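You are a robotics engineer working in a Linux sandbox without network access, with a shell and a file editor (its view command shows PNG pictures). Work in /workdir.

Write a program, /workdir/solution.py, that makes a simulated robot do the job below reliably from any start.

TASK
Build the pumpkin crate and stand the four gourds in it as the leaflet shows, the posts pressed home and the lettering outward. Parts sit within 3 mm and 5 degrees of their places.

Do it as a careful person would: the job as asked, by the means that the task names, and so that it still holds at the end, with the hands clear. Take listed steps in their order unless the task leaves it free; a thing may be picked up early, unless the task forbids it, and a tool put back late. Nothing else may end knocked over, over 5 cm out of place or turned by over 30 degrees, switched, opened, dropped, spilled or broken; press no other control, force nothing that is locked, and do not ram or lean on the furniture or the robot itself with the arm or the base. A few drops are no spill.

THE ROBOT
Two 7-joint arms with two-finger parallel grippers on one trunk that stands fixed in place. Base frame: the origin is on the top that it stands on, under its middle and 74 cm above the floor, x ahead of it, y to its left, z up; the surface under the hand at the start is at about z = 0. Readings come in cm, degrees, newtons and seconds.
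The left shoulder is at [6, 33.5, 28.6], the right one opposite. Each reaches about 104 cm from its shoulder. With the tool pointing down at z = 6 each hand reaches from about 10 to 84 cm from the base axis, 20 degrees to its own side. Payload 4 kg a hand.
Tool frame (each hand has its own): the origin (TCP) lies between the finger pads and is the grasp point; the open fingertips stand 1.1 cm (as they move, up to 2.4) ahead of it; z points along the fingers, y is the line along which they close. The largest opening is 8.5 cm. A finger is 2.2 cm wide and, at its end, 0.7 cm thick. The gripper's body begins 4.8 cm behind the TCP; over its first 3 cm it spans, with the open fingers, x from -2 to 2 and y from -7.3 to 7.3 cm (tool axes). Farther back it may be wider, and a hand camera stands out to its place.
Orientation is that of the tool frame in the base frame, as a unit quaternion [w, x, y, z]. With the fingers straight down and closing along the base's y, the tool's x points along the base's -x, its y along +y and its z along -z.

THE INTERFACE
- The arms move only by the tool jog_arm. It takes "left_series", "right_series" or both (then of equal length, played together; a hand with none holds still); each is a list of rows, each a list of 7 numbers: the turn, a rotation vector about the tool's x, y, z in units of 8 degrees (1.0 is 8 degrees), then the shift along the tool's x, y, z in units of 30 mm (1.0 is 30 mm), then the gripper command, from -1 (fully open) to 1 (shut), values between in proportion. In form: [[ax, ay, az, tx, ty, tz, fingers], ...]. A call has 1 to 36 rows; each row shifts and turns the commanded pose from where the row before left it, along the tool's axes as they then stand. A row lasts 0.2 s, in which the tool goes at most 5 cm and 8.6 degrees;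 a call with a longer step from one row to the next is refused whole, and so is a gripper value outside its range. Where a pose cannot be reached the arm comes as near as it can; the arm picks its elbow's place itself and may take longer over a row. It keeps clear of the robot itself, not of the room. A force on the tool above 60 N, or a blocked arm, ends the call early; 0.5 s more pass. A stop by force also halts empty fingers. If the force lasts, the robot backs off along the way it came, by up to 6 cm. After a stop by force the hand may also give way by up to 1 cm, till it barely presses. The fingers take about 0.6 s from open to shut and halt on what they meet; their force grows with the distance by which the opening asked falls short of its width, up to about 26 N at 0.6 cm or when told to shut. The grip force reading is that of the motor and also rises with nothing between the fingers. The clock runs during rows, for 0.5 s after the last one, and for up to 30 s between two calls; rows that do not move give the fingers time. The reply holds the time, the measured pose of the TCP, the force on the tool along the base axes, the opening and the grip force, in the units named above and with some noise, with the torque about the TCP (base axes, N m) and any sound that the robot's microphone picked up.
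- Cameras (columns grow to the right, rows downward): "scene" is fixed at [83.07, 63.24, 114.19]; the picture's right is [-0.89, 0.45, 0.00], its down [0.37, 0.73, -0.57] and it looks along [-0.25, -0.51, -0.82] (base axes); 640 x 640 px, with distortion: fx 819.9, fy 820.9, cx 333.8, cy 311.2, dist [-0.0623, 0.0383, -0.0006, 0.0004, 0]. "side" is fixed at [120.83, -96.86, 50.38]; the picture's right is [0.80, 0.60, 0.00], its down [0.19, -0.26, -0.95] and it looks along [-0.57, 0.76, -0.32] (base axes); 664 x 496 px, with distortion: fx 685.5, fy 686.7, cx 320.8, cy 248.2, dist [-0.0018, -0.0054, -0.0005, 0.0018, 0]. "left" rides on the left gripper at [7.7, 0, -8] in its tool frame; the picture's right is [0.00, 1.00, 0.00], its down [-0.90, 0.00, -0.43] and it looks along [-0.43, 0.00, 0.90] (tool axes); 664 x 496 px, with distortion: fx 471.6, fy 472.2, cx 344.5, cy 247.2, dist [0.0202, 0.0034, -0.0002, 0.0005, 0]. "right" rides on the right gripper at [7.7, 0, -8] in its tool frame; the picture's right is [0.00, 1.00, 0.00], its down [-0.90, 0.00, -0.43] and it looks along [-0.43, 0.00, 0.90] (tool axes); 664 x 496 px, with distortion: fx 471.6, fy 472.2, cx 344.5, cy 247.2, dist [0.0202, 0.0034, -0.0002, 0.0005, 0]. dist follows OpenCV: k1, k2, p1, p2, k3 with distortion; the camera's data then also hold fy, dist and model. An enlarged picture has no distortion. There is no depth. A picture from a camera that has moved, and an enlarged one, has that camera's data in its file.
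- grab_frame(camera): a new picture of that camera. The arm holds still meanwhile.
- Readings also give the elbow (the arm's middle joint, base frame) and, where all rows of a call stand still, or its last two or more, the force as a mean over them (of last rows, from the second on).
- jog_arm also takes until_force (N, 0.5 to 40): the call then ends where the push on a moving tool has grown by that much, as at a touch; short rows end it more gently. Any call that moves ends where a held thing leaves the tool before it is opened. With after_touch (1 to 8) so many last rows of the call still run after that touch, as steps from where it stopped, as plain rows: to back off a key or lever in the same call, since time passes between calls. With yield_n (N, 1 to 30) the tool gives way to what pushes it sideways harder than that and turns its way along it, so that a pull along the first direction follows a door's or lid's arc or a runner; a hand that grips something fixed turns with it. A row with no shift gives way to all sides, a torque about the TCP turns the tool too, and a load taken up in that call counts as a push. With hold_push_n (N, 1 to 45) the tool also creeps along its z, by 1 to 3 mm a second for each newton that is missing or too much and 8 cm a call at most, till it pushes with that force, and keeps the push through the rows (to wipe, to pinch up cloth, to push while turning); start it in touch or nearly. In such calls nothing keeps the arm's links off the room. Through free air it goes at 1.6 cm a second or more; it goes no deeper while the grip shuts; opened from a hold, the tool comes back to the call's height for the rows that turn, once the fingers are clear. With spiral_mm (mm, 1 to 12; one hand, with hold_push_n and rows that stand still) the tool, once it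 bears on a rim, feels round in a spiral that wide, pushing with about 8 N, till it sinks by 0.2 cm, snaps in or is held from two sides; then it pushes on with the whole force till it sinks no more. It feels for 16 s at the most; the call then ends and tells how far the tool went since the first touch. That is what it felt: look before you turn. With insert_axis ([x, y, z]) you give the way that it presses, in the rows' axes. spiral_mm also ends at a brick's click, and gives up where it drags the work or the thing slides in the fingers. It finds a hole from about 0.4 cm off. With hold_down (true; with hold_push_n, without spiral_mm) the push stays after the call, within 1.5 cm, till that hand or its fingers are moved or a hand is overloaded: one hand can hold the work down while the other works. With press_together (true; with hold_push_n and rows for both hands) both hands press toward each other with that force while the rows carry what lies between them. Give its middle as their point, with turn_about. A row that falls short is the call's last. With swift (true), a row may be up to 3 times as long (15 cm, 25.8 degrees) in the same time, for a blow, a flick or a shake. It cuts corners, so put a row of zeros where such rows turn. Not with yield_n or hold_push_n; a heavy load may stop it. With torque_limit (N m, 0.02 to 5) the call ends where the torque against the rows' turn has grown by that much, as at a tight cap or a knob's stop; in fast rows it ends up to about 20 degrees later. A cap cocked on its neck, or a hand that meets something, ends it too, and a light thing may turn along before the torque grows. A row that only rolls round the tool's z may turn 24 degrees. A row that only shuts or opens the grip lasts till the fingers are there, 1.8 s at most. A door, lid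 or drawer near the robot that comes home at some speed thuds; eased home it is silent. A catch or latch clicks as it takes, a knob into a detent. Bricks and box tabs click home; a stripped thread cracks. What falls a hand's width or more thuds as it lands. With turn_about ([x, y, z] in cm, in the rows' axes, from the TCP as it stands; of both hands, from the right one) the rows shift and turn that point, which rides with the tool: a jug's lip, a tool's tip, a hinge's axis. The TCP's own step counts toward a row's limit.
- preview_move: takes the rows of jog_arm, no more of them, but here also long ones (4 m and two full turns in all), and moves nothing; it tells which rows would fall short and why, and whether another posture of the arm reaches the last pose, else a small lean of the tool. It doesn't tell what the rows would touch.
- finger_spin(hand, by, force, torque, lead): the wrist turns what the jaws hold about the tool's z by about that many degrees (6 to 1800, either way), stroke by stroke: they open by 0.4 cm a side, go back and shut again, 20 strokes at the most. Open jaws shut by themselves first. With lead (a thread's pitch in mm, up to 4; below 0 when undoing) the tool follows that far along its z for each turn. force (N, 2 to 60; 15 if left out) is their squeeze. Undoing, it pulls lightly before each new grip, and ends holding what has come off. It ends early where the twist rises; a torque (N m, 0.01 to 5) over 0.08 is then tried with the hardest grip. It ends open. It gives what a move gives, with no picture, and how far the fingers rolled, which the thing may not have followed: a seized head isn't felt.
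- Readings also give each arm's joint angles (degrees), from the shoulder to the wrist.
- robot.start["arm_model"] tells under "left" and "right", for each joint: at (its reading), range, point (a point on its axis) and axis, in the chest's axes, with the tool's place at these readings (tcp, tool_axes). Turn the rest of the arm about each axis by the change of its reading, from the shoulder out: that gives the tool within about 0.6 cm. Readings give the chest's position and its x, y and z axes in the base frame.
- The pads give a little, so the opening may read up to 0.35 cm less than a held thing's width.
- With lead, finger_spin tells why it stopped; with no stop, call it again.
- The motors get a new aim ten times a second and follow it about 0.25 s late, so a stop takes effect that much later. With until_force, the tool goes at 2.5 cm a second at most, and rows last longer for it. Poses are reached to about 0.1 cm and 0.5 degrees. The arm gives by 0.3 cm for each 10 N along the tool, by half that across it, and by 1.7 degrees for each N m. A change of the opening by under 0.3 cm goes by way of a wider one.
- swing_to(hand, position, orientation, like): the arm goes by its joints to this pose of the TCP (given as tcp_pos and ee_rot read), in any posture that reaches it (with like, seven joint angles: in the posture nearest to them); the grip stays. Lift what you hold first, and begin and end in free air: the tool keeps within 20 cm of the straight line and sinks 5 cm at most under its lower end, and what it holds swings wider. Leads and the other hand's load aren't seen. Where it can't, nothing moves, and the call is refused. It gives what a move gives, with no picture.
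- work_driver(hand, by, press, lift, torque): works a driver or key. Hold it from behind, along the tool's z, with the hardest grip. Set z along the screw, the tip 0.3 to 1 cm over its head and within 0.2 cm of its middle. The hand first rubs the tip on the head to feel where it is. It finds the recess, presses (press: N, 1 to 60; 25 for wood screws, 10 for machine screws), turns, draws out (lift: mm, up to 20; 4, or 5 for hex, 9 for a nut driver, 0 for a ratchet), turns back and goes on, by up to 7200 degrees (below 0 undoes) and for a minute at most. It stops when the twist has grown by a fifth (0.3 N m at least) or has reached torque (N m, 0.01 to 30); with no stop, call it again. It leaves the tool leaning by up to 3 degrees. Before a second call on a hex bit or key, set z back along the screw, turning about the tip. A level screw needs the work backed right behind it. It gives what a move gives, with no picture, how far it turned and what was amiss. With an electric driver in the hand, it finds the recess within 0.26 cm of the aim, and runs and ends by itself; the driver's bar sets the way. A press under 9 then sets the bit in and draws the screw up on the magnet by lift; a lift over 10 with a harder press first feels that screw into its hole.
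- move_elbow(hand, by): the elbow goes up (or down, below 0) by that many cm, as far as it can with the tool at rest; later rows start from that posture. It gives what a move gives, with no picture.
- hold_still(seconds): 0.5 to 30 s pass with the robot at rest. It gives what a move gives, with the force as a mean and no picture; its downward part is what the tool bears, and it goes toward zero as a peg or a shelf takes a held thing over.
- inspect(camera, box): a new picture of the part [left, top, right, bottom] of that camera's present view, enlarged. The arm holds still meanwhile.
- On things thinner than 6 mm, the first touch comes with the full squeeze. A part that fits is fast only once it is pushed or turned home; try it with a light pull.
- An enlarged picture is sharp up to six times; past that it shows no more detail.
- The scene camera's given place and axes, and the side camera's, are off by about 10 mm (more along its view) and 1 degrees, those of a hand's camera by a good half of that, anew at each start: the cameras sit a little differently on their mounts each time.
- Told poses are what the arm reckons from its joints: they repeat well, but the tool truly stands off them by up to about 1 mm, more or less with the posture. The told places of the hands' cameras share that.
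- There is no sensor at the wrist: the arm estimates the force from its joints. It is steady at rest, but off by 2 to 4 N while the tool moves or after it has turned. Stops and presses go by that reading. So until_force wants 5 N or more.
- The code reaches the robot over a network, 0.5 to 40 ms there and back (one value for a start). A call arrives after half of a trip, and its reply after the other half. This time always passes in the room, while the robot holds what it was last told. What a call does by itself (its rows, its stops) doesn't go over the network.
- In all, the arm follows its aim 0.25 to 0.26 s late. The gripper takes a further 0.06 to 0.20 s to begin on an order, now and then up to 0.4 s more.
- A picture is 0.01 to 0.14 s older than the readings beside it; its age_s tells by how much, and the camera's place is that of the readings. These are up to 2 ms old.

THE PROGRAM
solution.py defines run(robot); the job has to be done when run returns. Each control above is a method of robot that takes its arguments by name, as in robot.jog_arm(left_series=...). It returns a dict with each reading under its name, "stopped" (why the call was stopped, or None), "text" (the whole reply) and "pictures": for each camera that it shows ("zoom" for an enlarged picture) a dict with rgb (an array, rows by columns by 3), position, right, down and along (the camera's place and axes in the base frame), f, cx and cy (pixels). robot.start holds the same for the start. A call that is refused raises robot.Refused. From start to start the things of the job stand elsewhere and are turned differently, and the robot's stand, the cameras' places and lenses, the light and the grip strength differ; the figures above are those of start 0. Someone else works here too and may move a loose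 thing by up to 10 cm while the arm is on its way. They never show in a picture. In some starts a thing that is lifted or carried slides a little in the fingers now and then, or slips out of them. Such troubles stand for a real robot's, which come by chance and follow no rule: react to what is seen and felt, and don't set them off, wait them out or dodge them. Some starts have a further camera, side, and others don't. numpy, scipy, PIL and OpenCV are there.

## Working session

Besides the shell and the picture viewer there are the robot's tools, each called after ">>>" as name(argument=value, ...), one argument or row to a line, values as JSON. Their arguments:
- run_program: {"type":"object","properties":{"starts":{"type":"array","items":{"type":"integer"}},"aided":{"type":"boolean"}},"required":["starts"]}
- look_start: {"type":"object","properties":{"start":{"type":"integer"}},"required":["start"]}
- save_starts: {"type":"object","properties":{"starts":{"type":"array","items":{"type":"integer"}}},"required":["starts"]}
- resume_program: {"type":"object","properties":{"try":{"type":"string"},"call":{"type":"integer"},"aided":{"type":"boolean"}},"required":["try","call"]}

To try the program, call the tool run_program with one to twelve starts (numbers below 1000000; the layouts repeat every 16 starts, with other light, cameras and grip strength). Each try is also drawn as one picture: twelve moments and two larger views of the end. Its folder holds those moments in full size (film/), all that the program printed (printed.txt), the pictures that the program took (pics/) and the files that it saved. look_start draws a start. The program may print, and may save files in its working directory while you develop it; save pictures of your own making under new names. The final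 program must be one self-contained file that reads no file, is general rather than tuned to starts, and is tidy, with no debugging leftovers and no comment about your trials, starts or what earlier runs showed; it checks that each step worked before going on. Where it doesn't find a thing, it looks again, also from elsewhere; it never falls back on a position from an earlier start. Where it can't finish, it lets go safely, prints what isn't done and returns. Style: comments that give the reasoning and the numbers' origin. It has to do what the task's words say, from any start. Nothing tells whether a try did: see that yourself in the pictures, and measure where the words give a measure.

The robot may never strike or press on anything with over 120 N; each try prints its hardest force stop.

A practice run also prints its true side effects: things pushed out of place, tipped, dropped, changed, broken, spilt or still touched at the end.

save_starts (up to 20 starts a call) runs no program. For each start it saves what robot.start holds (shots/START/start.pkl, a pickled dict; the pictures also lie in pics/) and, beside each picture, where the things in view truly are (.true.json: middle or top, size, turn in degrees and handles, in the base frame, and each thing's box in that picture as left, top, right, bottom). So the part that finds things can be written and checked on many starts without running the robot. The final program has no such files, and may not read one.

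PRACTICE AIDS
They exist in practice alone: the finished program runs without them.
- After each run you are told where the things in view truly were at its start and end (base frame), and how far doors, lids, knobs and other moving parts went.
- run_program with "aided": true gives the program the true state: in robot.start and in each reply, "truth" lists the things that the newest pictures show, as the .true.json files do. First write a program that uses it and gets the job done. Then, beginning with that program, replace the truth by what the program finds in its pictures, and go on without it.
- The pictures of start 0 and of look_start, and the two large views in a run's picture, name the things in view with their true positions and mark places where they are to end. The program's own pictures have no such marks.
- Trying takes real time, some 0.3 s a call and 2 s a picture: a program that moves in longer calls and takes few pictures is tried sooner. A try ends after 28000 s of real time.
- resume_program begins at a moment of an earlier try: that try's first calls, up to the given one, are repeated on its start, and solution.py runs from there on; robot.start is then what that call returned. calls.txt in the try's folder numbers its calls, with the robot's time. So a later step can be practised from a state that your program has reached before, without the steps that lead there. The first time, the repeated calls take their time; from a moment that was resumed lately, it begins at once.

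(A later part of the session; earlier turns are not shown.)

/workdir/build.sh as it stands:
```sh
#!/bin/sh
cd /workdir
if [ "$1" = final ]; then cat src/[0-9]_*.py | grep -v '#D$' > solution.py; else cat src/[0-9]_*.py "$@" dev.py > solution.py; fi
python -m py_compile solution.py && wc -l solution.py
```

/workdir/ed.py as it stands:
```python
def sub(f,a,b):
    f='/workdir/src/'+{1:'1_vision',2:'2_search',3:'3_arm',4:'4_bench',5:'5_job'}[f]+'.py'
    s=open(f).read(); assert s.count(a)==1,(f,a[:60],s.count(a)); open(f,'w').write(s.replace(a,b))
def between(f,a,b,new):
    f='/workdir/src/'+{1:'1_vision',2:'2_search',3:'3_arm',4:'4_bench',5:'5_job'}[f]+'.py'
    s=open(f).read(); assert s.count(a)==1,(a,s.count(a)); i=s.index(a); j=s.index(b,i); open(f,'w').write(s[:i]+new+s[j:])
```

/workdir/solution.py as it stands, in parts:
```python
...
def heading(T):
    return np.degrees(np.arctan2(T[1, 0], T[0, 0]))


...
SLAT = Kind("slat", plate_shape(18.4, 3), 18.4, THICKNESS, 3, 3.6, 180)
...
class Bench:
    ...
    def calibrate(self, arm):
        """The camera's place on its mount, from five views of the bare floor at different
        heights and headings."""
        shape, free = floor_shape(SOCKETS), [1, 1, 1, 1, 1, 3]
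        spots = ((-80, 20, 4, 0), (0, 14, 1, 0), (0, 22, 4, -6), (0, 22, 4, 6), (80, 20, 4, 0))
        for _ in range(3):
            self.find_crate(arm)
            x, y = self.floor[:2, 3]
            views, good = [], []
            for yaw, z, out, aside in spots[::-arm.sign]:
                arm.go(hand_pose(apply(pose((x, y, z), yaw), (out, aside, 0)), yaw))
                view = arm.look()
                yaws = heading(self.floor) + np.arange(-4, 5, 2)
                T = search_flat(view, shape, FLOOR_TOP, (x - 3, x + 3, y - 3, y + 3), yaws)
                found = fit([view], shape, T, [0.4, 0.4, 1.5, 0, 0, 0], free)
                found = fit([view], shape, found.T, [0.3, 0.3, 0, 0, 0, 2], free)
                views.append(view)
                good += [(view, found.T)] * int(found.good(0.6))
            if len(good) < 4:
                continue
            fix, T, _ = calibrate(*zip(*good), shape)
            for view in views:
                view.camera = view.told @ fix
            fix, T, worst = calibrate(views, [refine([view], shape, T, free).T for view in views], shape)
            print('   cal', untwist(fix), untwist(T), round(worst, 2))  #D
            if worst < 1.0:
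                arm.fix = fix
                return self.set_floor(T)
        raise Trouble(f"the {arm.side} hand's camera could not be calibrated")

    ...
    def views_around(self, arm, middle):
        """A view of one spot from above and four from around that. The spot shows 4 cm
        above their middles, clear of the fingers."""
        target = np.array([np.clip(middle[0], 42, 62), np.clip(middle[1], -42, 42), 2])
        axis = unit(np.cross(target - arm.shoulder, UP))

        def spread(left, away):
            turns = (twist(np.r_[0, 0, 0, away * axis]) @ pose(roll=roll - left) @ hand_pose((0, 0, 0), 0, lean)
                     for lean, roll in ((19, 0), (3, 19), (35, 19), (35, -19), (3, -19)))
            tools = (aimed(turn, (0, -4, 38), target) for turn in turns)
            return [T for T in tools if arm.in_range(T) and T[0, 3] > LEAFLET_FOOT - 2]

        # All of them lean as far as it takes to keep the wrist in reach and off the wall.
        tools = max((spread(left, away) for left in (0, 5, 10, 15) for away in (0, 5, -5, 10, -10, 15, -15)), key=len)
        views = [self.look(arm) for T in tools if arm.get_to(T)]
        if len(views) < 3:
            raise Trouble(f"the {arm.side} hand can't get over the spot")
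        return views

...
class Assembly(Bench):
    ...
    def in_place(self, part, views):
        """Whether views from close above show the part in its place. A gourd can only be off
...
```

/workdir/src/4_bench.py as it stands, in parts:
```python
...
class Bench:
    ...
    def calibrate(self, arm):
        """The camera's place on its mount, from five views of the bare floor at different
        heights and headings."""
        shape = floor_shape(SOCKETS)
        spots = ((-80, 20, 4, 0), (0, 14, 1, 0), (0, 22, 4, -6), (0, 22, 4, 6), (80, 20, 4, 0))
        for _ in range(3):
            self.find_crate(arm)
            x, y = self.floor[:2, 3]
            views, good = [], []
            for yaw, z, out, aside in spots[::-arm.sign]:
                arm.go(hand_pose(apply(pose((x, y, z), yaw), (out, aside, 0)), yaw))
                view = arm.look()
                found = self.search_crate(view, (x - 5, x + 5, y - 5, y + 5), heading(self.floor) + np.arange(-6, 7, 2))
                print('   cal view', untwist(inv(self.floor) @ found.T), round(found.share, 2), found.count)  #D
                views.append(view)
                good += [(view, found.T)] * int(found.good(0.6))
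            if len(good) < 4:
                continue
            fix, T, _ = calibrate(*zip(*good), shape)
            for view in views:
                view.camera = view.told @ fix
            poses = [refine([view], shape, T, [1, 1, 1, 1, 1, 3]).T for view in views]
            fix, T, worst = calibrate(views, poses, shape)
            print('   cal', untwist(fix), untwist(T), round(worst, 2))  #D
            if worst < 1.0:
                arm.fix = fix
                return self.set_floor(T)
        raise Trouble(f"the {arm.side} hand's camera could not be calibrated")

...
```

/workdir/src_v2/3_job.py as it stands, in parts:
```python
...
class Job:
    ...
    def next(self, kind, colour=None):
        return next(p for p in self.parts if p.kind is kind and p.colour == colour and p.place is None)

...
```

```bash
cd /workdir; cat -n src/5_job.py | sed -n 1,350p
```

```text
     1	
     2	
     3	# ---------------------------------------------------------------- putting parts in
     4	
     5	
     6	def fits_in(relief, points, tool):
     7	    """Whether a hand, given by its points, can come to this pose along its fingers."""
     8	    return all(relief.over(apply(backed(tool, back), points)).min() > 0 for back in (0, 2.5, 5, 7.5))
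     9	
    10	
    11	class Assembly(Bench):
    12	    """The leaflet's steps, for parts that stand upright where they are expected."""
    13	
    14	    def room(self, part):
    15	        """A function that tells how wide a berth, up to 0.6 cm, the hand gives the things
    16	        around the part, at a pose and with an opening; 0 if it would touch them."""
    17	        reliefs = {margin: Relief(self.surroundings(part), margin) for margin in (0.6, 0.3, 0.1)}
    18	        points = functools.cache(hand_points)
    19	
    20	        def berth(tool, opening):
    21	            return next((margin for margin in reliefs if fits_in(reliefs[margin], points(opening), tool)), 0)
    22	
    23	        return berth
    24	
    25	    def roomiest(self, part, lean=0.0):
    26	        """The part's pose, turned as far as its symmetry allows to where the fingers have
    27	        most room for the usual grasp, and that room."""
    28	        kind, berth = part.kind, self.room(part)
    29	        turns = {POST: (0, -90, 90), GOURD: (0, -30, 30, -60, 60, -90, 90)}.get(kind, (0,))
    30	        poses = [turned(part.T, kind.period, 0) @ pose(yaw=turn) for turn in turns]
    31	        rooms = [berth(T @ hand_pose((0, 0, kind.grasp), 0, lean), kind.opening) for T in poses]
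    32	        print('   room', rooms)  #D
    33	        return poses[np.argmax(rooms)], max(rooms)
    34	
    35	    def close_on(self, arm, part, grasp, span):
    36	        arm.grip(0)
    37	        print('   grip', arm.opening, arm.force)  #D
    38	        # The pads give by up to 0.35 cm, and a gourd that is gripped askew may turn square.
    39	        if not (GOURD.width if part.kind is GOURD else span) - 0.45 < arm.opening < span + 0.45:
    40	            raise Trouble(f"the fingers closed to {arm.opening} cm on the {part}")
    41	        # The pads centre the part between them and square it to themselves.
    42	        d = untwist(inv(arm.T) @ part.T @ grasp)
    43	        print('   off', d)  #D
    44	        part.held = part.gripped = twist([d[0], 0, d[2], 0, d[4], 0]) @ inv(grasp)
    45	        part.hand, part.span = arm, arm.opening
    46	
    47	    def pick(self, arm, part, lean=0.0):
    48	        """The usual grasp, from above."""
    49	        kind = part.kind
    50	        grasp = hand_pose((0, 0, kind.grasp), 0, lean)
    51	        tool = part.T @ grasp
    52	        arm.travel(at_height(tool, max(14.5, tool[2, 3] + 7)), 15)
    53	        arm.go(tool, step=0.5, until_force=12)
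    54	        sigma = [0 if kind.plate else 1, 1, 0, 0, 0, 1]
    55	        found = self.fit_part(part, [self.look(arm)], part.T, [0, 0.2, 0, 0, 0, 0], sigma, 5)
    56	        if not found.good(0.3, 10):
    57	            raise Trouble(f"the {part} is not between the fingers")
    58	        if kind is not GOURD:
    59	            part.T = found.T
    60	        self.close_on(arm, part, grasp, kind.width)
    61	        if kind is POST:
    62	            part.first_seen = self.in_hand(part, self.look(arm), part.held, 0.3).T
    63	
    64	    def lift(self, arm, height):
    65	        """Gently out of the hole or slot, then on."""
    66	        arm.go(shifted(arm.aim, (0, 0, 2)), step=0.5)
    67	        arm.go(arm.above(arm.aim, height), step=2)
    68	
    69	    def in_hand(self, part, view, held, span):
    70	        view = copy.copy(view)
    71	        view.in_front = view.in_front[:1]
    72	        span = [0.4 * span, 0, span, 0, 3 * span, 0]
    73	        found = self.fit_part(part, [view], view.tool @ held, span, [1, 0.1, 1, 0, 5, 1], 5)
    74	        found.T = inv(view.tool) @ found.T
    75	        return found
    76	
    77	    def holds(self, part):
    78	        """Empty fingers close on; a gourd that slides narrows or widens a little."""
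    79	        return part.hand is not None and part.hand.opening > 0.6 * part.span
    80	
    81	    def check_grip(self, part):
    82	        if not self.holds(part):
    83	            raise Trouble(f"the {part} slipped out of the fingers")
    84	
    85	    def check_held(self, part, view):
    86	        """Is the part still in the fingers, and has a post slid in them? It is compared
    87	        with the picture taken on gripping, so that errors of the model cancel."""
    88	        self.check_grip(part)
    89	        if part.kind is not POST:
    90	            return
    91	        expected = part.held @ inv(part.gripped) @ part.first_seen
    92	        found = self.in_hand(part, view, expected, 0.3)
    93	        if not found.good(0.7, 15):
    94	            found = best_of([found] + [self.in_hand(part, view, expected @ pose((0, 0, z)), 0.8)
    95	                                       for z in (0.6, -0.6, -1.6)])
    96	        if found.good(0.5, 15):
    97	            d = untwist(inv(part.first_seen) @ found.T)
    98	            print('   slid', d)  #D
    99	            slid = abs(d[0]) > 0.12 or abs(d[2]) > 0.2 or abs(d[4]) > 1.2  # else it's the camera's scatter
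   100	            part.held = part.gripped @ twist([d[0], 0, d[2], 0, d[4], 0]) if slid else part.gripped
   101	
   102	    def tool_over(self, part, place, height):
   103	        return self.floor @ pose((0, 0, height)) @ place @ inv(part.held)
   104	
   105	    def bring(self, part, place, hover):
   106	        """Carry the part to `hover` cm over its place, at 10 cm a second. It leaves its
   107	        board by the side, so as to pass over few other parts."""
   108	        arm, kind, board = part.hand, part.kind, part.board
   109	        # 2 cm over the posts (8.6 cm) or the gourds' stems (10.1 cm), in case it slides.
   110	        height = (10.7 if kind.plate else 12.3) + kind.below + kind.grasp
   111	        self.lift(arm, height)
   112	        now, then = (apply(inv(board.T), T[:3, 3])[1] for T in (arm.aim, self.floor @ place))
   113	        edge = board.width / 2 + 3
   114	        arm.go(shifted(arm.aim, (np.clip(then, min(now, -edge), max(now, edge)) - now) * board.T[:3, 1]), step=2)
   115	        arm.travel(at_height(self.tool_over(part, place, 0), height), height, step=2)
   116	        high = self.look(arm)
   117	        self.check_held(part, high)
   118	        if not self.fit_crate([high]):
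   119	            self.find_crate(arm)
   120	            high = self.look(arm)
   121	        arm.travel(self.tool_over(part, place, hover), height, step=2)
   122	        low = self.look(arm)
   123	        self.check_held(part, low)
   124	        if not self.fit_crate([high, low], 0.2):
   125	            raise Trouble("the crate is not where it was")
   126	
   127	    def lower(self, part, place, to, force, step=0.2):
   128	        """Straight down till the part is `to` cm over its place or bears on something;
   129	        returns the height that it has got to."""
   130	        arm = part.hand
   131	        arm.move(shifted(arm.aim, (0, 0, to - self.height(part, place))), step=step, settle=0, until_force=force)
   132	        print('    lower', untwist(inv(self.floor @ place) @ arm.T @ part.held), arm.force, bool(arm.stopped), arm.heard)  #D
   133	        return self.height(part, place)
   134	
   135	    def height(self, part, place):
   136	        return (inv(self.floor @ place) @ part.hand.T @ part.held)[2, 3]
   137	
   138	    def let_go(self, part, place, opening):
   139	        arm = part.hand
   140	        arm.grip(opening)
   141	        part.hand, part.place, part.T = None, place, self.floor @ place
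   142	        arm.go(at_height(arm.aim, 17.5), step=2)
   143	
   144	    def press(self, arm, T, depth, force, lean=0.0):
   145	        """Press down at T with the shut fingertips, by that depth at most."""
   146	        tips = backed(T @ hand_pose((0, 0, 0), 0, lean), finger_reach(0))
   147	        arm.grip(0)
   148	        arm.travel(shifted(tips, (0, 0, 1)), 17.5)
   149	        arm.move(shifted(tips, (0, 0, -depth)), step=0.2, settle=0, until_force=force)
   150	        print('    pressed', arm.T[2, 3] - tips[2, 3], arm.force, arm.heard)  #D
   151	        arm.go(at_height(arm.aim, 17.5), step=2)
   152	
   153	    # ------------------------------------------------------------ posts
   154	
   155	    def lean_at(self, place):
   156	        """At a far socket the hand leans, which brings the wrist nearer."""
   157	        leans = (0, 10, 20, 30)
   158	        tools = (self.floor @ place @ hand_pose((0, 0, POST.grasp), 0, lean) for lean in leans)
   159	        return next((lean for lean, T in zip(leans, tools) if self.left.ceiling(T) > 20.5), leans[-1])
   160	
   161	    def set_post(self, part, place):
   162	        """Fetch a post and push its tenon into the socket; if it meets the rim, look and aim again."""
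   163	        arm, lean = self.left, self.lean_at(place)
   164	        print('POST', place[:2, 3], lean)  #D
   165	        part.T = turned(part.T, 90, 0)
   166	        arm.grip(POST.opening)
   167	        self.examine(arm, part)
   168	        part.T, _ = self.roomiest(part, lean)
   169	        self.pick(arm, part, lean)
   170	        self.bring(part, place, TENON_LENGTH + 1.8)
   171	        for _ in range(4):
   172	            # The tenon's chamfer makes up for about 0.1 cm.
   173	            tip = apply(part.held, (0, 0, -TENON_LENGTH))
   174	            arm.align(self.tool_over(part, place, TENON_LENGTH + 1.0), [tip], 0.06)
   175	            # It snaps home at 3 to 6 N; over 12 N the post would slide in the fingers.
   176	            self.lower(part, place, -0.8, 12)
   177	            snapped = "snap" in arm.heard
   178	            if not snapped:
   179	                print('   NO SNAP')  #D
   180	                self.check_held(part, self.look(arm))
   181	            if snapped or self.height(part, place) < 0.7:
   182	                self.let_go(part, place, POST.opening)
   183	                return self.seat_post(part, snapped)
   184	            arm.go(shifted(arm.aim, (0, 0, 2)), step=1)
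   185	            view = self.look(arm)
   186	            self.check_held(part, view)
   187	            self.fit_crate([view])
   188	        raise Trouble("the post would not go into its socket")
   189	
   190	    def seat_post(self, part, snapped=False):
   191	        """Press the post home unless it was heard to snap in, and see that it stands there."""
   192	        arm = self.left
   193	        if not snapped:
   194	            top = part.T @ pose((0, 0, POST_HEIGHT + TENON_LENGTH))
   195	            self.press(arm, top, TENON_LENGTH + 1.2, 25, self.lean_at(part.place))
   196	            arm.grip(POST.opening)
   197	        found = self.fit_part(part, [self.look(arm)], part.T, [0.3, 0.3, 1.0, 0, 0, 0], [1, 1, 1, 3, 3, 3])
   198	        d = untwist(inv(part.T) @ found.T)
   199	        if not found.good(0.5, 40) or max(np.linalg.norm(d[:2]), d[2]) > 0.3 or np.linalg.norm(d[3:]) > 4:
   200	            raise Trouble("the post is not home")
   201	
   202	    # ------------------------------------------------------------ walls
   203	
   204	    def fetch_wall(self, part, place):
   205	        """Grasp a plate; a lettered one the way round that will turn its letters outward."""
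   206	        arm = self.right
   207	        print('WALL', part, place[:3, 3])  #D
   208	        arm.grip(part.kind.opening)
   209	        part.T, part.letters = turned(part.T, 180, -90), 0
   210	        views = self.examine(arm, part)
   211	        if part.colour:
   212	            outward, side = -np.sign(inv(place)[1, 3]), self.lettering(part, part.T, views)
   213	            if not side:
   214	                raise Trouble("the slat's lettering was not made out")
   215	            part.T, part.letters = part.T @ pose(yaw=0 if side == outward else 180), outward
   216	        self.watch(place)
   217	        self.pick(arm, part)
   218	
   219	    def see_held(self, part, angles):
   220	        """Where the plate in the right hand is. Edges behind it can put the picture off by
   221	        0.2 cm or 1.5 degrees, so a change that small is believed only in part."""
   222	        self.check_grip(part)
   223	        T = self.observe(part, self.right.T @ part.held, (-0.3, 1.2), angles)
   224	        d = untwist(inv(self.right.T @ part.held) @ T)
   225	        slid = max(abs(d[0]), abs(d[2])) > 0.25 or abs(d[4]) > 2
   226	        part.held = part.held @ twist(d * [1, 0, 1, 0, 1, 0] * (1.0 if slid else 0.4))
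   227	        print('   in hand', untwist(inv(part.gripped) @ part.held))  #D
   228	        # To make up for more, the hand would have to lean till the elbow nears the wall.
   229	        if gap(part.gripped, part.held)[1] > 40:
   230	            raise Trouble(f"the {part} hangs askew in the fingers")
   231	        return T
   232	
   233	    def thread(self, part, place):
   234	        """Lengthwise a plate has only 0.05 cm of play in the grooves. So one end goes in
   235	        first, 0.22 cm short of its groove's back and 0.9 cm lower than the other; it is
   236	        pushed against that back, and then the other end follows. Returns whether both are in."""
   237	        arm, half, top = self.right, part.kind.half, POST_HEIGHT - place[2, 3]
   238	
   239	        def at(x, z, rise=0.0):
   240	            plate = pose((x, 0, top + z)) @ about((-half, 0, 0), pose(pitch=-np.degrees(rise / half / 2)))
   241	            return self.floor @ place @ plate @ inv(part.held)
   242	
   243	        arm.go(at(0.22, 0.5, 0.9))
   244	        self.fit_crate([self.look(arm)], 0.2)
   245	        self.see_held(part, range(-12, 13, 6))
   246	        arm.align(at(0.22, 0.5, 0.9), apply(part.held, [(half, 0, 0), (-half, 0, 0)]), 0.04)
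   247	        arm.move(at(0.22, -0.5, 0.9), at(-0.08, -0.5, 0.9), step=0.15, settle=2)
   248	        arm.move(at(-0.1, -0.5, 0.6), at(-0.1, -0.5, 0.3), at(-0.1, -0.5), step=0.2, settle=2)
   249	        self.fit_crate([self.look(arm)], 0.3)
   250	        T = self.see_held(part, (-6, 0, 6))
   251	        ends = apply(inv(self.floor @ place) @ T, [(-half, 0, 0), (half, 0, 0)])[:, 2] - top
   252	        print('    seen ends', ends, arm.force)  #D
   253	        if ends.max() < -0.2:
   254	            arm.move(at(0, ends.mean() - 0.4), step=0.2, settle=0, until_force=12)
   255	            return True
   256	        print('   BLOCKED')  #D
   257	        # A plate that hangs askew wedges between the posts: level it, then draw it out.
   258	        arm.move(at(0, ends.max()), at(0, 1.5), step=0.3)
   259	        return False
   260	
   261	    def set_wall(self, part, place):
   262	        """Fetch a panel or slat and slide it down its grooves till it bears on what is under it."""
   263	        self.fetch_wall(part, place)
   264	        self.bring(part, place, POST_HEIGHT - place[2, 3] + 3)
   265	        for _ in range(4):
   266	            self.see_held(part, range(-36, 37, 6))
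   267	            if self.thread(part, place):
   268	                break
   269	        else:
   270	            raise Trouble(f"the {part} would not go into its grooves")
   271	        height = self.lower(part, place, 0.8, 8, 0.5)
   272	        if not self.right.stopped:
   273	            height = self.lower(part, place, -1.0, 8)
   274	        self.let_go(part, place, part.kind.opening)
   275	        self.seat_wall(part, height)
   276	
   277	    def seat_wall(self, part, height=POST_HEIGHT):
   278	        """See that a plate, let go at that height, is all the way down; else press its higher end."""
   279	        kind = part.kind
   280	        for _ in range(3):
   281	            T = self.observe(part, part.T, -np.arange(0, max(height, 0) + 1, 1.2), (0,))
   282	            ends = apply(inv(part.T) @ T, [(-kind.half, 0, 0), (kind.half, 0, 0)])[:, 2]
   283	            print('    seated', ends)  #D
   284	            if ends.max() < 0.22:
   285	                return
   286	            spot = pose((0.4 * kind.half * np.sign(ends[1] - ends[0]), 0, kind.top + ends.max()))
   287	            self.press(self.right, part.T @ spot, ends.max() + 0.8, 14)
   288	        raise Trouble(f"the {part} is stuck {ends.max():.1f} cm over its place")
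   289	
   290	    # ------------------------------------------------------------ gourds
   291	
   292	    def set_gourd(self, part, place):
   293	        """Fetch a gourd and stand it in its seat. That is 0.7 cm wider than its foot needs,
   294	        so it doesn't centre the gourd: the aim has to be exact."""
   295	        arm = self.left
   296	        print('GOURD', part, place[:2, 3])  #D
   297	        part.T = turned(part.T, 0, 0)
   298	        arm.grip(GOURD.opening)
   299	        self.examine(arm, part)
   300	        part.T, _ = self.roomiest(part)
   301	        self.pick(arm, part)
   302	        self.bring(part, place, 9.5)
   303	        arm.align(self.tool_over(part, place, 8.5), [part.held[:3, 3]], 0.06)
   304	        height = self.lower(part, place, 2.0, 8, 0.5)
   305	        if not arm.stopped:
   306	            height = self.lower(part, place, -1.5, 6, 0.15)
   307	        # The arm gives by 0.1 cm at the touch. A gourd that touches down sooner has slid or
   308	        # pivoted in the fingers, and would be left leaning on the seat's rim.
   309	        if height > 0.12:
   310	            raise Trouble(f"the {part} touched down {height:.1f} cm too soon")
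   311	        # The crate's wall is 2.8 cm from the seat, so the fingers open only a little.
   312	        self.let_go(part, place, part.span + 0.9)
   313	        if not self.in_place(part, [self.look(arm)]):
   314	            raise Trouble(f"the {part} does not stand in its seat")
   315	
   316	    # ------------------------------------------------------------ the result
   317	
   318	    def in_place(self, part, views):
   319	        """Whether views from close above show the part in its place. A gourd can only be off
   320	        sideways, and a post or wall only upward, which is seen to 0.2 cm."""
   321	        if part.kind is GOURD:
   322	            found = self.fit_part(part, views, part.T, [0.4, 0.4, 0, 0, 0, 0], [1, 1, 0, 0, 0, 0])
   323	            return found.good(0.35, 15) and gap(found.T, part.T)[0] < 0.3
   324	        shape, sigma = part.kind.shape.upper(part.T), [0.1, 0.1, 1, 0.3, 1, 0.3]
   325	        found = fit(views, shape, part.T, [0, 0, 1, 0, 0, 0], sigma, self.others(part))
   326	        print('   in place', part, untwist(inv(part.T) @ found.T), round(found.share, 2), found.count)  #D
   327	        painted = part.colour is None or self.painted(views, part, part.T, part.colour)
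   328	        return painted and found.good(0.45, 30) and gap(found.T, part.T)[0] < 0.4
   329	
   330	    def first_amiss(self):
   331	        """Look at the finished crate from above each gourd, since a later step may have undone
   332	        an earlier one. The plain slats are hidden, but they carry the lettered ones."""
   333	        views = {}
   334	        for gourd in self.placed(GOURD):
   335	            self.left.travel(gourd.T @ hand_pose((0, 0, 16)), 18)
   336	            views[gourd] = self.look(self.left)
   337	        shown = [p for p in self.parts if p.kind is not SLAT or p.colour]
   338	        return next((p for p in shown if not self.in_place(p, [views[p]] if p in views else [*views.values()])), None)
   339	
   340	
   341	# ---------------------------------------------------------------- when a step fails
   342	
   343	
   344	EDGE_DEPTH = 0.9  # enough for the flat of the pads, behind their rounded tips
   345	
   346	
   347	def levelled(tool):
   348	    """The fit of a lying part is good to about 3 degrees, so a smaller slope from one
   349	    finger to the other is taken for none: both tips then reach what it lies on."""
   350	    slope = 90 - slant(tool[:3, 1])
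```

```bash
cd /workdir; cat -n src/5_job.py | sed -n 351,700p
```

```text
   351	    return tool @ pose(roll=slope) if abs(slope) < 5 else tool
   352	
   353	
   354	def grasps(kind, T):
   355	    """Ways to hold a part that lies anyhow, at T: the tool's pose in the part's frame, the
   356	    width between the pads, and a cost for how far the way is from the usual, firm one."""
   357	    if kind is GOURD:
   358	        # In the crate the walls may leave room only for a grip askew to its axis, above
   359	        # its waist. The width then grows to the body's length of 7 cm.
   360	        for yaw, high in itertools.product(range(0, 360, 10), (0.7, 1.4, 2.1)):
   361	            grasp = inv(T) @ hand_pose(apply(T, GourdShape.WAIST * UP) + high * UP, yaw)
   362	            askew = abs(grasp[2, 1])
   363	            yield grasp, min(kind.width + 2.7 * askew ** 1.3, 7.0), 3 + 3 * askew + high
   364	    if not kind.plate:
   365	        leans = [lean * way for lean in (0, 20, 40, 55, 70, 85, 100) for way in (1, -1)][1:]
   366	        lows = (0, -1.2, 1.6, 3.2) if kind is POST else (0, -1)
   367	        yaws = range(0, 360, kind.period or 20)
   368	        for yaw, lean, low, back in itertools.product(yaws, leans, lows, (0, 0.7, 1.4)):
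   369	            # From the side it is held nearer its middle, where its weight doesn't twist it.
   370	            z = kind.grasp * (1 - 0.25 * abs(np.sin(np.radians(lean)))) - low
   371	            cost = (lean / 60) ** 2 + (abs(low) + back) / 3
   372	            yield backed(hand_pose((0, 0, z), yaw, lean), back), kind.width, cost
   373	        return
   374	    for x, yaw in itertools.product((0, 2, -2, 3.8, -3.8, 6, -6, 7.8, -7.8), (0, 180)):
   375	        if abs(x) > kind.half - 1.2:
   376	            continue
   377	        for lean in (0, 15, -15, 30, -30):
   378	            grasp, cost = hand_pose((x, 0, kind.grasp), yaw, lean), abs(x) / 4 + (lean / 45) ** 2
   379	            yield grasp, THICKNESS, cost
   380	            yield kind.flip @ grasp, THICKNESS, cost + 2
   381	        # One that lies flat offers only its long edges; the tips go this far past its middle.
   382	        for face, depth in itertools.product((90, -90), (EDGE_DEPTH, 0.05)):
   383	            tips = hand_pose((0, 0, finger_reach(kind.top) - depth), yaw)
   384	            yield pose((x, 0, kind.top / 2), roll=face) @ tips, kind.top, abs(x) / 4 + 2 - depth
   385	
   386	
   387	class Job(Assembly):
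   388	    """Does the steps in order. After a failed one it finds the part again, stands it up
   389	    if need be, and repeats the step."""
   390	
   391	    def __init__(self, robot):
   392	        super().__init__(robot)
   393	        self.setbacks = Trouble, robot.Refused
   394	        self.current = self.parts[0]
   395	
   396	    def stands(self, arm, part, held, berth):
   397	        """Poses of the tool, best first, that stand the part on a free spot: a plate beside a
   398	        slot, anything else on the table 5 cm left of its board, where a level hand has room."""
   399	        kind, board = part.kind, part.board
   400	        if abs(held[1, 2]) > 0.2 and not kind.plate:
   401	            return iter(())  # gripped askew, it may have turned in the fingers
   402	        if kind.plate:
   403	            xs = [slot + way for slot in np.arange(-12.5, 13, 5) for way in (1.4, -1.4)]
   404	            spots = [pose((x, 0, 0), 90) for x in sorted(xs, key=lambda x: abs(x - part.home[0, 3]))[:4]]
   405	        else:
   406	            side = np.sign(board.T[1, 1]) * (board.width / 2 + 5)
   407	            spots = [pose((x, side, kind.below - board.thickness)) for x in (0, 7, -7)]
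   408	        found = []
   409	        for (rank, spot), yaw in itertools.product(enumerate(spots), range(0, 360, 180 if kind.plate else 15)):
   410	            tool = board.T @ spot @ pose(yaw=yaw) @ inv(held)
   411	            # A tilted left hand does best pointing to the right, as its elbow bends that way.
   412	            cost = rank / 4 + abs(arm.angles(tool)[0]) / 360 - 4 * (tool[:2, 2] @ (0.25, -1)) * (not kind.plate)
   413	            if slant(-tool[:3, 2]) < 90 and arm.in_range(tool) and arm.in_range(at_height(tool, SWING_HEIGHT)):
   414	                found.append((cost, tool))
   415	        return (tool for _, tool in sorted(found, key=lambda pair: pair[0]) if berth(tool, kind.opening) >= 0.3)
   416	
   417	    def set_aside(self, part):
   418	        """Stand the held part on a free spot. If the grasp doesn't allow that, lay it down
   419	        beside the board, from where it can be grasped better."""
   420	        arm = part.hand
   421	        arm.move(shifted(arm.aim, (0, 0, 2)), step=0.5)
   422	        self.check_grip(part)  # not a wall that was pinched along with it
   423	        arm.move(arm.above(arm.aim, SWING_HEIGHT), step=2)
   424	        self.check_grip(part)
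   425	        arm.aim = arm.T
   426	        board = self.boards[arm is self.right]
   427	        open_table = hand_pose(board.T[:3, 3] + (0, arm.sign * (board.width / 2 + 7), 1.8))
   428	        stands = self.stands(arm, part, part.held, self.room(part)) if board is part.board else ()
   429	        for tool in [*itertools.islice(stands, 3), open_table]:
   430	            if arm.get_to(arm.above(tool, SWING_HEIGHT)) and arm.reaches(tool):
   431	                break
   432	        else:
   433	            raise Trouble(f"there is no place to put the {part} down")
   434	        if arm.move(shifted(tool, (0, 0, 2)), step=0.5, settle=0, until_force=8):
   435	            arm.move(shifted(tool, (0, 0, -0.7)), step=0.15, settle=0, until_force=6)
   436	        print('   ASIDE', (arm.T @ part.held)[:3, 3], round(slant((arm.T @ part.held)[:3, 2]), 1), arm.T[2, 3] - tool[2, 3], arm.opening, arm.force)  #D
   437	        self.release(arm, part)
   438	
   439	    def release(self, arm, part):
   440	        """Open the fingers and draw them back."""
   441	        if part.hand is arm:
   442	            part.hand, part.T = None, arm.T @ part.held
   443	        arm.grip(min(max(arm.opening + 1.4, part.kind.opening), 8.5))
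   444	        if arm.aim[2, 3] < SWING_HEIGHT + 2:
   445	            arm.move(backed(arm.aim, 7), step=1)
   446	            arm.aim = arm.T
   447	
   448	    def ways_to_take(self, part, spare):
   449	        """The grasps that have room with the fingers so much wider than the part, best first."""
   450	        arm, kind, berth = part.board.arm, part.kind, self.room(part)
   451	        ways = []
   452	        for grasp, span, cost in grasps(kind, part.T):
   453	            tool = levelled(part.T @ grasp)
   454	            tilt = slant(-tool[:3, 2])
   455	            if tilt < 50 and arm.in_range(tool) and arm.in_range(at_height(backed(tool, 7), 20)):
   456	                room = berth(tool, min(span + spare, 8.5))
   457	                if room:
   458	                    laid_down = not kind.plate and next(self.stands(arm, part, inv(grasp), berth), None) is None
   459	                    awkward = (abs(arm.angles(tool)[0] + 35 * arm.sign) / 180) ** 2
   460	                    cost += (tilt / 30) ** 2 + awkward - 3 * room + 4 * laid_down + 2 * part.tries(tool)
   461	                    ways.append((cost, tool, grasp, span, min(span + spare, 8.5)))
   462	        print('   ways', spare, len(ways), np.sort([way[0] for way in ways])[:3])  #D
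   463	        return [way[1:] for way in sorted(ways, key=lambda way: way[0])]
   464	
   465	    def take(self, part):
   466	        """Grasp a part that lies anyhow, by the best way that has room; returns whether there is one."""
   467	        arm, kind = part.board.arm, part.kind
   468	        for tool, grasp, span, opening in (self.ways_to_take(part, 1.6) or self.ways_to_take(part, 0.8))[:6]:
   469	            print('   TAKE', grasp[:3, 3], 'lean', round(slant(-grasp[:3, 2])), span, 'tool', tool[:3, 3], arm.angles(tool))  #D
   470	            if arm.get_to(arm.above(backed(tool, 7), SWING_HEIGHT)) and arm.reaches(backed(tool, 7), tool):
   471	                break
   472	        else:
   473	            return False
   474	        part.tried.append(tool)
   475	        arm.grip(opening)
   476	        arm.go(backed(tool, 7), step=0.5, until_force=10)
   477	        arm.align(backed(tool, 2.5), [(0, 0, 0), (0, 0, 5)], 0.1)
   478	        # By its edges, a plate is gripped as deep as what it lies on lets the tips go.
   479	        further = EDGE_DEPTH - finger_reach(span) + abs(grasp[1, 3]) if span == kind.top else 0
   480	        if not arm.move(backed(tool, -further), step=0.15, until_force=6):
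   481	            arm.move(backed(arm.aim, 0.1))  # they come forward as they close
   482	        print('   at', untwist(inv(tool) @ arm.T), arm.force, arm.stopped)  #D
   483	        if apply(inv(tool), arm.T[:3, 3])[2] < -0.5:
   484	            raise Trouble(f"the fingers met something on the way to the {part}")
   485	        self.close_on(arm, part, grasp, span)
   486	        return True
   487	
   488	    def drag(self, part):
   489	        """Press on a part that the fingers can't get round, and slide it to where there is more room."""
   490	        arm, kind, berth = part.board.arm, part.kind, self.room(part)
   491	        solid, near = (Relief(self.surroundings(part), margin) for margin in (0, 3))
   492	        middle = apply(part.T, kind.middle)
   493	        body = apply(part.T, kind.shape.edges_from(apply(inv(part.T), middle + 50 * UP))[:, :3])
   494	        limit = min(solid.over(body).min(), 0) - 0.2  # its pose is a little off
   495	        ways = []
   496	        for angle, length, yaw in itertools.product(range(0, 360, 15), (2, 4, 6), (0, 45, -45, 90, -90)):
   497	            way = apply(pose(yaw=angle), (length, 0, 0))
   498	            tips = backed(hand_pose(middle + kind.width / 2 * UP, yaw), finger_reach(0))
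   499	            if LEAFLET_FOOT + 5 < (middle + way)[0] < 63 and arm.in_range(at_height(tips, 20)):
   500	                if solid.over(body + np.linspace(0, 1, 8)[:, None, None] * way).min() > limit:
   501	                    crowding = (near.over(body + way) < -0.4).mean()
   502	                    tries = part.tries(shifted(tips, way))
   503	                    ways.append((crowding + length / 100 + abs(yaw) / 900 + tries, tips, way))
   504	        for _, tips, way in sorted(ways, key=lambda way: way[0]):
   505	            if all(berth(shifted(tips, t * way), 0) for t in (0, 0.5, 1)):
   506	                break
   507	        else:
   508	            raise Trouble(f"the {part} lies where the fingers can't get at it")
   509	        print('   DRAG', len(ways), _, tips[:3, 3], heading(tips), way)  #D
   510	        if not arm.get_to(arm.above(tips, SWING_HEIGHT)):
   511	            raise Trouble(f"the {arm.side} hand can't get over the {part}")
   512	        part.tried.append(shifted(tips, way))
   513	        arm.grip(0)
   514	        arm.go(shifted(tips, (0, 0, 5)), step=1)
   515	        if not arm.move(shifted(tips, (0, 0, -0.5)), step=0.2, settle=0, until_force=6):
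   516	            arm.move(shifted(arm.aim, way), step=0.3, hold_push_n=8)
   517	            arm.aim = arm.T
   518	            part.T = shifted(part.T, way)
   519	        print('   dragged', arm.T[:3, 3], arm.force, arm.stopped)  #D
   520	        arm.go(arm.above(arm.aim, 20), step=1)
   521	
   522	    def turn_up(self, part):
   523	        """A plate held by its edges, or upside down, can't be stood up by that hand. The left
   524	        one takes it by an end, rolls it upright, and gives it back."""
   525	        kind, left, right = part.kind, self.left, self.right
   526	        grasp = inv(part.held)
   527	        # The free end is the farther one, or else the one away from the right hand's camera.
   528	        end = -np.sign(grasp[0, 3] + grasp[0, 0])
   529	        by_end = pose((end * (kind.half - 0.3), 0, kind.top / 2), 90 + 90 * end) @ pose(pitch=90)
   530	        # Over the crate, pointing right and a little ahead; with its camera down the
   531	        # wrist is in the middle of its range, and can roll 160 degrees either way.
   532	        rolled = hand_pose((52, -2, 24), 110, -90)
   533	        approach = inv(by_end)[:3, :3] @ grasp[:3, 2]
   534	        roll = np.clip(-np.degrees(np.arctan2(approach[1], approach[0])), -160, 160)
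   535	        first = rolled @ pose(yaw=roll)
   536	        self.lift(right, SWING_HEIGHT)
   537	        left.grip(3.0)
   538	        offer = first @ inv(by_end) @ grasp
   539	        print('   TURN', end, roll, offer[:3, 3], right.angles(offer))  #D
   540	        # The right hand waits to one side, as a swing strays by up to 20 cm.
   541	        if not (right.get_to(hand_pose((52, -27, 30), right.angles(offer)[0])) and left.get_to(backed(first, 9))):
   542	            raise Trouble(f"the hands can't meet to turn the {part} over")
   543	        right.go(backed(offer, 6), offer, step=2)
   544	        self.check_grip(part)
   545	        part.T = right.T @ part.held
   546	        left.go(backed(part.T @ by_end, 4), step=2)
   547	        left.align(backed(part.T @ by_end, 4), [(0, 0, 0)], 0.1)
   548	        left.go(part.T @ by_end, step=0.5, until_force=8)
   549	        self.close_on(left, part, by_end, THICKNESS)
   550	        self.release(right, part)
   551	        left.go(*(rolled @ pose(yaw=angle) for angle in np.linspace(roll, 0, 21)[1:]))
   552	        part.T = left.T @ part.held
   553	        # With its camera away from the left hand.
   554	        if part.T[1, 0] > 0:
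   555	            part.T, part.held, part.letters = part.T @ pose(yaw=180), part.held @ pose(yaw=180), -part.letters
   556	        right.grip(kind.opening)
   557	        self.pick(right, part)
   558	        self.release(left, part)
   559	
   560	    def empty_hands(self, part):
   561	        """Both hands let go safely and get out of the way; the one with the part goes last."""
   562	        for arm in sorted((self.left, self.right), key=lambda arm: arm is part.hand):
   563	            arm.aim = arm.T
   564	            arm.play(arm.still(4), arm.aim)
   565	            if arm is part.hand and self.holds(part):
   566	                self.set_aside(part)
   567	            else:
   568	                self.release(arm, part)
   569	            arm.park()
   570	
   571	    def has_entered(self, part, place):
   572	        """Whether a plate or post is in its grooves or socket, if not yet all the way down."""
   573	        kind, T = part.kind, inv(self.floor @ place) @ part.T
   574	        if kind.plate:
   575	            # Its lean is seen badly there, but nowhere else can both ends be inside the posts.
   576	            ends = apply(T, [[(x, 0, z) for z in np.linspace(0, kind.top, 7)] for x in (-kind.half, kind.half)])
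   577	            inside = np.hypot(np.abs(ends[..., 0]) - kind.half, ends[..., 1]) < 0.8
   578	            return (inside & (ends[..., 2] < POST_HEIGHT - place[2, 3] - 0.5)).any(1).all()
   579	        off = apply(T, kind.middle) - kind.middle
   580	        in_line = slant(T[:3, 2]) < 4 and np.linalg.norm(off[:2]) < 0.4
   581	        return kind is POST and in_line and off[2] < TENON_LENGTH - 0.15
   582	
   583	    def ready(self, part):
   584	        """Whether the part stands so that its step can begin as usual."""
   585	        kind, arm, lying = part.kind, part.board.arm, part.T
   586	        T = upright(lying @ pose(kind.middle)) @ pose(-kind.middle)
   587	        if kind is GOURD:
   588	            # Its tilt is seen only roughly; it is sure to be upright only on a board or the table.
   589	            ground = self.ground(T[:3, 3])
   590	            standing = slant(lying[:3, 2]) < 12 and abs(T[2, 3] - ground) < 0.7
   591	            T = at_height(T, ground)
   592	        else:
   593	            # For a plate, the left hand needs the room left of the crate.
   594	            standing = slant(lying[:3, 2]) < 3 and (kind is POST or T[1, 3] < self.floor[1, 3] - 8)
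   595	        if standing:
   596	            part.T = T
   597	            T, room = self.roomiest(part)
   598	            if room >= 0.3 and arm.ceiling(T @ hand_pose((0, 0, 0))) > 20:
   599	                return True
   600	        part.T = lying
   601	        return False
   602	
   603	    def recover(self, part, place):
   604	        """Returns True if the part turns out to be in its place, and False once it is ready
   605	        to be fetched again."""
   606	        kind, picked_at, part.place = part.kind, part.T[:3, 3], None
   607	        self.empty_hands(part)
   608	        self.find_board(part.board, part)
   609	        for _ in range(4):
   610	            self.locate(part, place, picked_at)
   611	            if self.has_entered(part, place):
   612	                part.place, part.T = place, self.floor @ place
   613	                return True
   614	            if self.ready(part):
   615	                return False
   616	            if self.take(part):
   617	                if kind.plate and slant(-inv(part.held)[:3, 2]) > 45:
   618	                    self.turn_up(part)
   619	                self.set_aside(part)
   620	            else:
   621	                self.drag(part)
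   622	            self.empty_hands(part)
   623	        raise Trouble(f"the {part} could not be stood up")
   624	
   625	    def seat(self, part):
   626	        """Finish a post or plate that has fallen into its place."""
   627	        if part.kind is POST:
   628	            return self.seat_post(part)
   629	        self.right.park()
   630	        self.watch(part.place)
   631	        self.seat_wall(part)
   632	
   633	    def install(self, part, place, disturbed=False):
   634	        """One step of the leaflet, begun again after each setback, up to six times."""
   635	        put_in = {POST: self.set_post, GOURD: self.set_gourd}.get(part.kind, self.set_wall)
   636	        self.current = part
   637	        for attempt in range(disturbed, 7):
   638	            try:
   639	                if attempt and self.recover(part, place):
   640	                    return self.seat(part)
   641	                return put_in(part, place)
   642	            except self.setbacks as trouble:
   643	                print(f"Setback: {trouble}")
   644	        part.place = None
   645	        raise Trouble(f"the {part} could not be put in")
   646	
   647	    def place_at(self, at, yaw):
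   648	        """A place on the floor, turned so that a hand's camera looks from the far right: there
   649	        it is clear of the leaflet and out of the watching hand's view."""
   650	        return inv(self.floor) @ turned(self.floor @ pose(at, yaw), 180, -35)
   651	
   652	    def build(self):
   653	        """The leaflet's steps, in its order."""
   654	        self.survey()
   655	        for socket in sorted(SOCKETS):
   656	            self.install(self.waiting(POST)[0], self.place_at((*socket, 0), 90))
   657	        u, v = SOCKETS[0]
   658	        self.watch(pose((u, 0, 0)))
   659	        for way in (1, -1):
   660	            self.install(self.waiting(PANEL)[0], self.place_at((way * u, 0, 0), 90))
   661	        for (colour, z), way in itertools.product(((None, 0), ("teal", SLAT.top)), (1, -1)):
   662	            self.install(self.waiting(SLAT, colour)[0], self.place_at((0, way * v, z), 0))
   663	        self.right.park()
   664	        # The leaflet's view from above: green at top right and bottom left, orange between.
   665	        for u, v in sorted(SEATS):
   666	            gourd = self.waiting(GOURD, "green" if u * v > 0 else "orange")[0]
   667	            self.install(gourd, self.place_at((u, v, -SEAT_DEPTH), 90))
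   668	        for _ in range(4):
   669	            part = self.first_amiss()
   670	            if part is None:
   671	                return self.left.park()
   672	            print(f"Setback: the {part} is no longer in its place")
   673	            self.install(part, part.place, disturbed=True)
   674	            self.right.park()
   675	        raise Trouble("the crate does not stay as it should")
   676	
   677	
   678	def run(robot):
   679	    """Do the job; if it can't be finished, let go safely and say what is missing."""
   680	    job = Job(robot)
   681	    try:
   682	        job.build()
   683	        print("Done: the crate is built and the gourds stand in it.")
   684	    except job.setbacks as trouble:
   685	        missing = [str(part) for part in job.parts if part.place is None]
   686	        print(f"Not done: {trouble}. Not in place: {', '.join(missing)}.")
   687	        try:
   688	            job.empty_hands(job.current)
   689	        except job.setbacks as trouble:
   690	            print(f"The hands could not be cleared: {trouble}")
```

```bash
cd /workdir; cp -r src src_v5d; python - <<'E'
from ed import *
sub(4,"""            x, y = self.floor[:2, 3]
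            views, good = [], []
""","""            (x, y), yaws = self.floor[:2, 3], heading(self.floor) + np.arange(-6, 7, 2)
            views, good = [], []
""")
sub(4,"""(x - 5, x + 5, y - 5, y + 5), heading(self.floor) + np.arange(-6, 7, 2))""","""(x - 5, x + 5, y - 5, y + 5), yaws)""")
sub(4,"""        tools = max((spread(left, away) for left in (0, 5, 10, 15) for away in (0, 5, -5, 10, -10, 15, -15)), key=len)
""","""        leans = itertools.product((0, 5, 10, 15), (0, 5, -5, 10, -10, 15, -15))
        tools = max((spread(left, away) for left, away in leans), key=len)
""")
sub(5,"""        shown = [p for p in self.parts if p.kind is not SLAT or p.colour]
        return next((p for p in shown if not self.in_place(p, [views[p]] if p in views else [*views.values()])), None)
""","""        for part in self.parts:
            hidden = part.kind is SLAT and not part.colour
            if not (hidden or self.in_place(part, [views[part]] if part in views else [*views.values()])):
                return part
        return None
""")
E
./build.sh; ./build.sh final; awk 'length>116 {print FILENAME":"FNR": "length}' solution.py; ./build.sh; cat dev.py; cat margins.py; cat t27.py
```

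```text
2402 solution.py
2310 solution.py
2402 solution.py


# ---- dev only
import pickle as _pk, time as _tm
class _Rec:
    count = 0; frames = []
    def __init__(s, robot):
        s._r = robot; s.start = robot.start; s.Refused = robot.Refused; s.n = 0
        s.f = open('calls.pkl', 'wb'); s._save('start', {}, robot.start)
    def _save(s, name, kw, r):
        if isinstance(r, dict):
            r = dict(r)
            if r.get('pictures'):
                r['pictures'] = {c: {k: v for k, v in p.items() if k != 'rgb'} for c, p in r['pictures'].items()}
        _pk.dump((s.n, name, kw, r), s.f); s.f.flush(); _Rec.frames += [s.n] * (name == 'grab_frame'); _Rec.count = s.n; s.n += 1
    def __getattr__(s, name):
        def call(**kw):
            try:
                r = getattr(s._r, name)(**kw)
            except s.Refused as e:
                s._save(name, kw, 'REFUSED ' + str(e)); raise
            s._save(name, kw, r); s.last = r
            return r
        return call
np.set_printoptions(precision=2, suppress=True, linewidth=170)
_run = run
def run(robot):
    t = _tm.time()
    try: _run(_Rec(robot))
    except Exception:
        import traceback; print(traceback.format_exc()); _b.print(traceback.format_exc()[-600:])
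    finally: print('real time', round(_tm.time() - t))
import builtins as _b
_log = open('log.txt', 'w')
def print(*a):
    _b.print(f'[{_Rec.count}]', *a, file=_log, flush=True)
    if str(a[0]).startswith(('Not done', 'Done', 'Setback', 'The hands')): _b.print(*a)
import os as _os
def _hook(fn, orig):
    def hook(self, part, views, x, relief):
        found = orig(self, part, views, x, relief)
        _pk.dump(dict(fn=fn, ns=_Rec.frames[-len(views):], cams=[v.camera for v in views], floor=self.floor, boards=[b.T for b in self.boards],
                      parts=[(p.kind.name, p.colour, p.T, p.place, p.letters) for p in self.parts], k=self.parts.index(part), x=x,
                      found=(found.T, found.share, found.count)), open(f'case{_Rec.count:03d}.pkl', 'wb'))
        truth = [t for t in self.left.robot.last.get('truth') or [] if part.kind.name in t['name']]
        if truth:
            c = apply(found.T, (0, 0, (part.kind.top - part.kind.below) / 2)); t = min(truth, key=lambda t: np.linalg.norm(t['centre'] - c))
            print('   TRUTH miss', c - t['centre'], 'tilt', t.get('tilt'))
        return found
    return hook
for _fn in ('find_wooden', 'find_gourd'): setattr(Bench, _fn, _hook(_fn, getattr(Bench, _fn)))
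# margins.py glob... : share/count of each kind of check, by the log line that follows it
import sys,re,glob,collections,numpy as np
S=collections.defaultdict(list)
for pat in sys.argv[1:]:
  for f in sorted(glob.glob(f'runs/{pat}/log.txt')):
    L=[l.rstrip() for l in open(f) if 'swing' not in l]
    for i,l in enumerate(L[:-1]):
        m=re.match(r'\[(\d+)\]\s+(seen crate|seen end panel|seen slat|fit post|fit gourd|fit slat|fit end panel|crate|board|find crate) \[.*?\] ([\d.]+) (\d+)',l)
        if m:
            nxt=re.sub(r'^\[\d+\]\s*','',L[i+1]).split()[0]
            if m[2] in('crate','seen crate','board','find crate'): nxt='LOC' if nxt in('TRUTH','LOCATE') else ''
            S[m[2],nxt].append((float(m[3]),int(m[4]),f.split('/')[1].replace('start','')+':'+m[1]))
for k in sorted(S):
    v=S[k];print(k,len(v),'share',[(a,c) for a,b,c in sorted(v)[:3]],round(np.median([a for a,b,c in v]),2),'count',[(b,c) for a,b,c in sorted(v,key=lambda x:x[1])[:3]],np.median([b for a,b,c in v]))
from lab import *
import sys
for run in sorted(glob.glob('/workdir/runs/0'+sys.argv[1]+'_*')):
    try: C=rec.calls(run)
    except Exception: continue
    rows=[]
    for n,name,kw,r in C:
        if isinstance(r,dict) and 'right_elbow' in r:
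            T=tool(r,'right');w=apply(T,(0,0,-31))
            rows.append((n,r['right_elbow'][1],w[1],T[1,3],r['right_joint angles'][1],name,np.linalg.norm(w-(6,-33.5,28.6))))
    e=min(rows,key=lambda r:r[1]);w=min(rows,key=lambda r:r[2])
    builtins.print(run[14:],'elbow',e[0],e[1],e[5],'wrist',w[0],round(w[2],1),w[5],'j2<0:',sum(r[4]<-5 for r in rows),'near',round(min(r[6] for r in rows)), 'leant' if any(isinstance(r,dict) and 'leant' in r.get('text','') for *_,r in C) else '')
```

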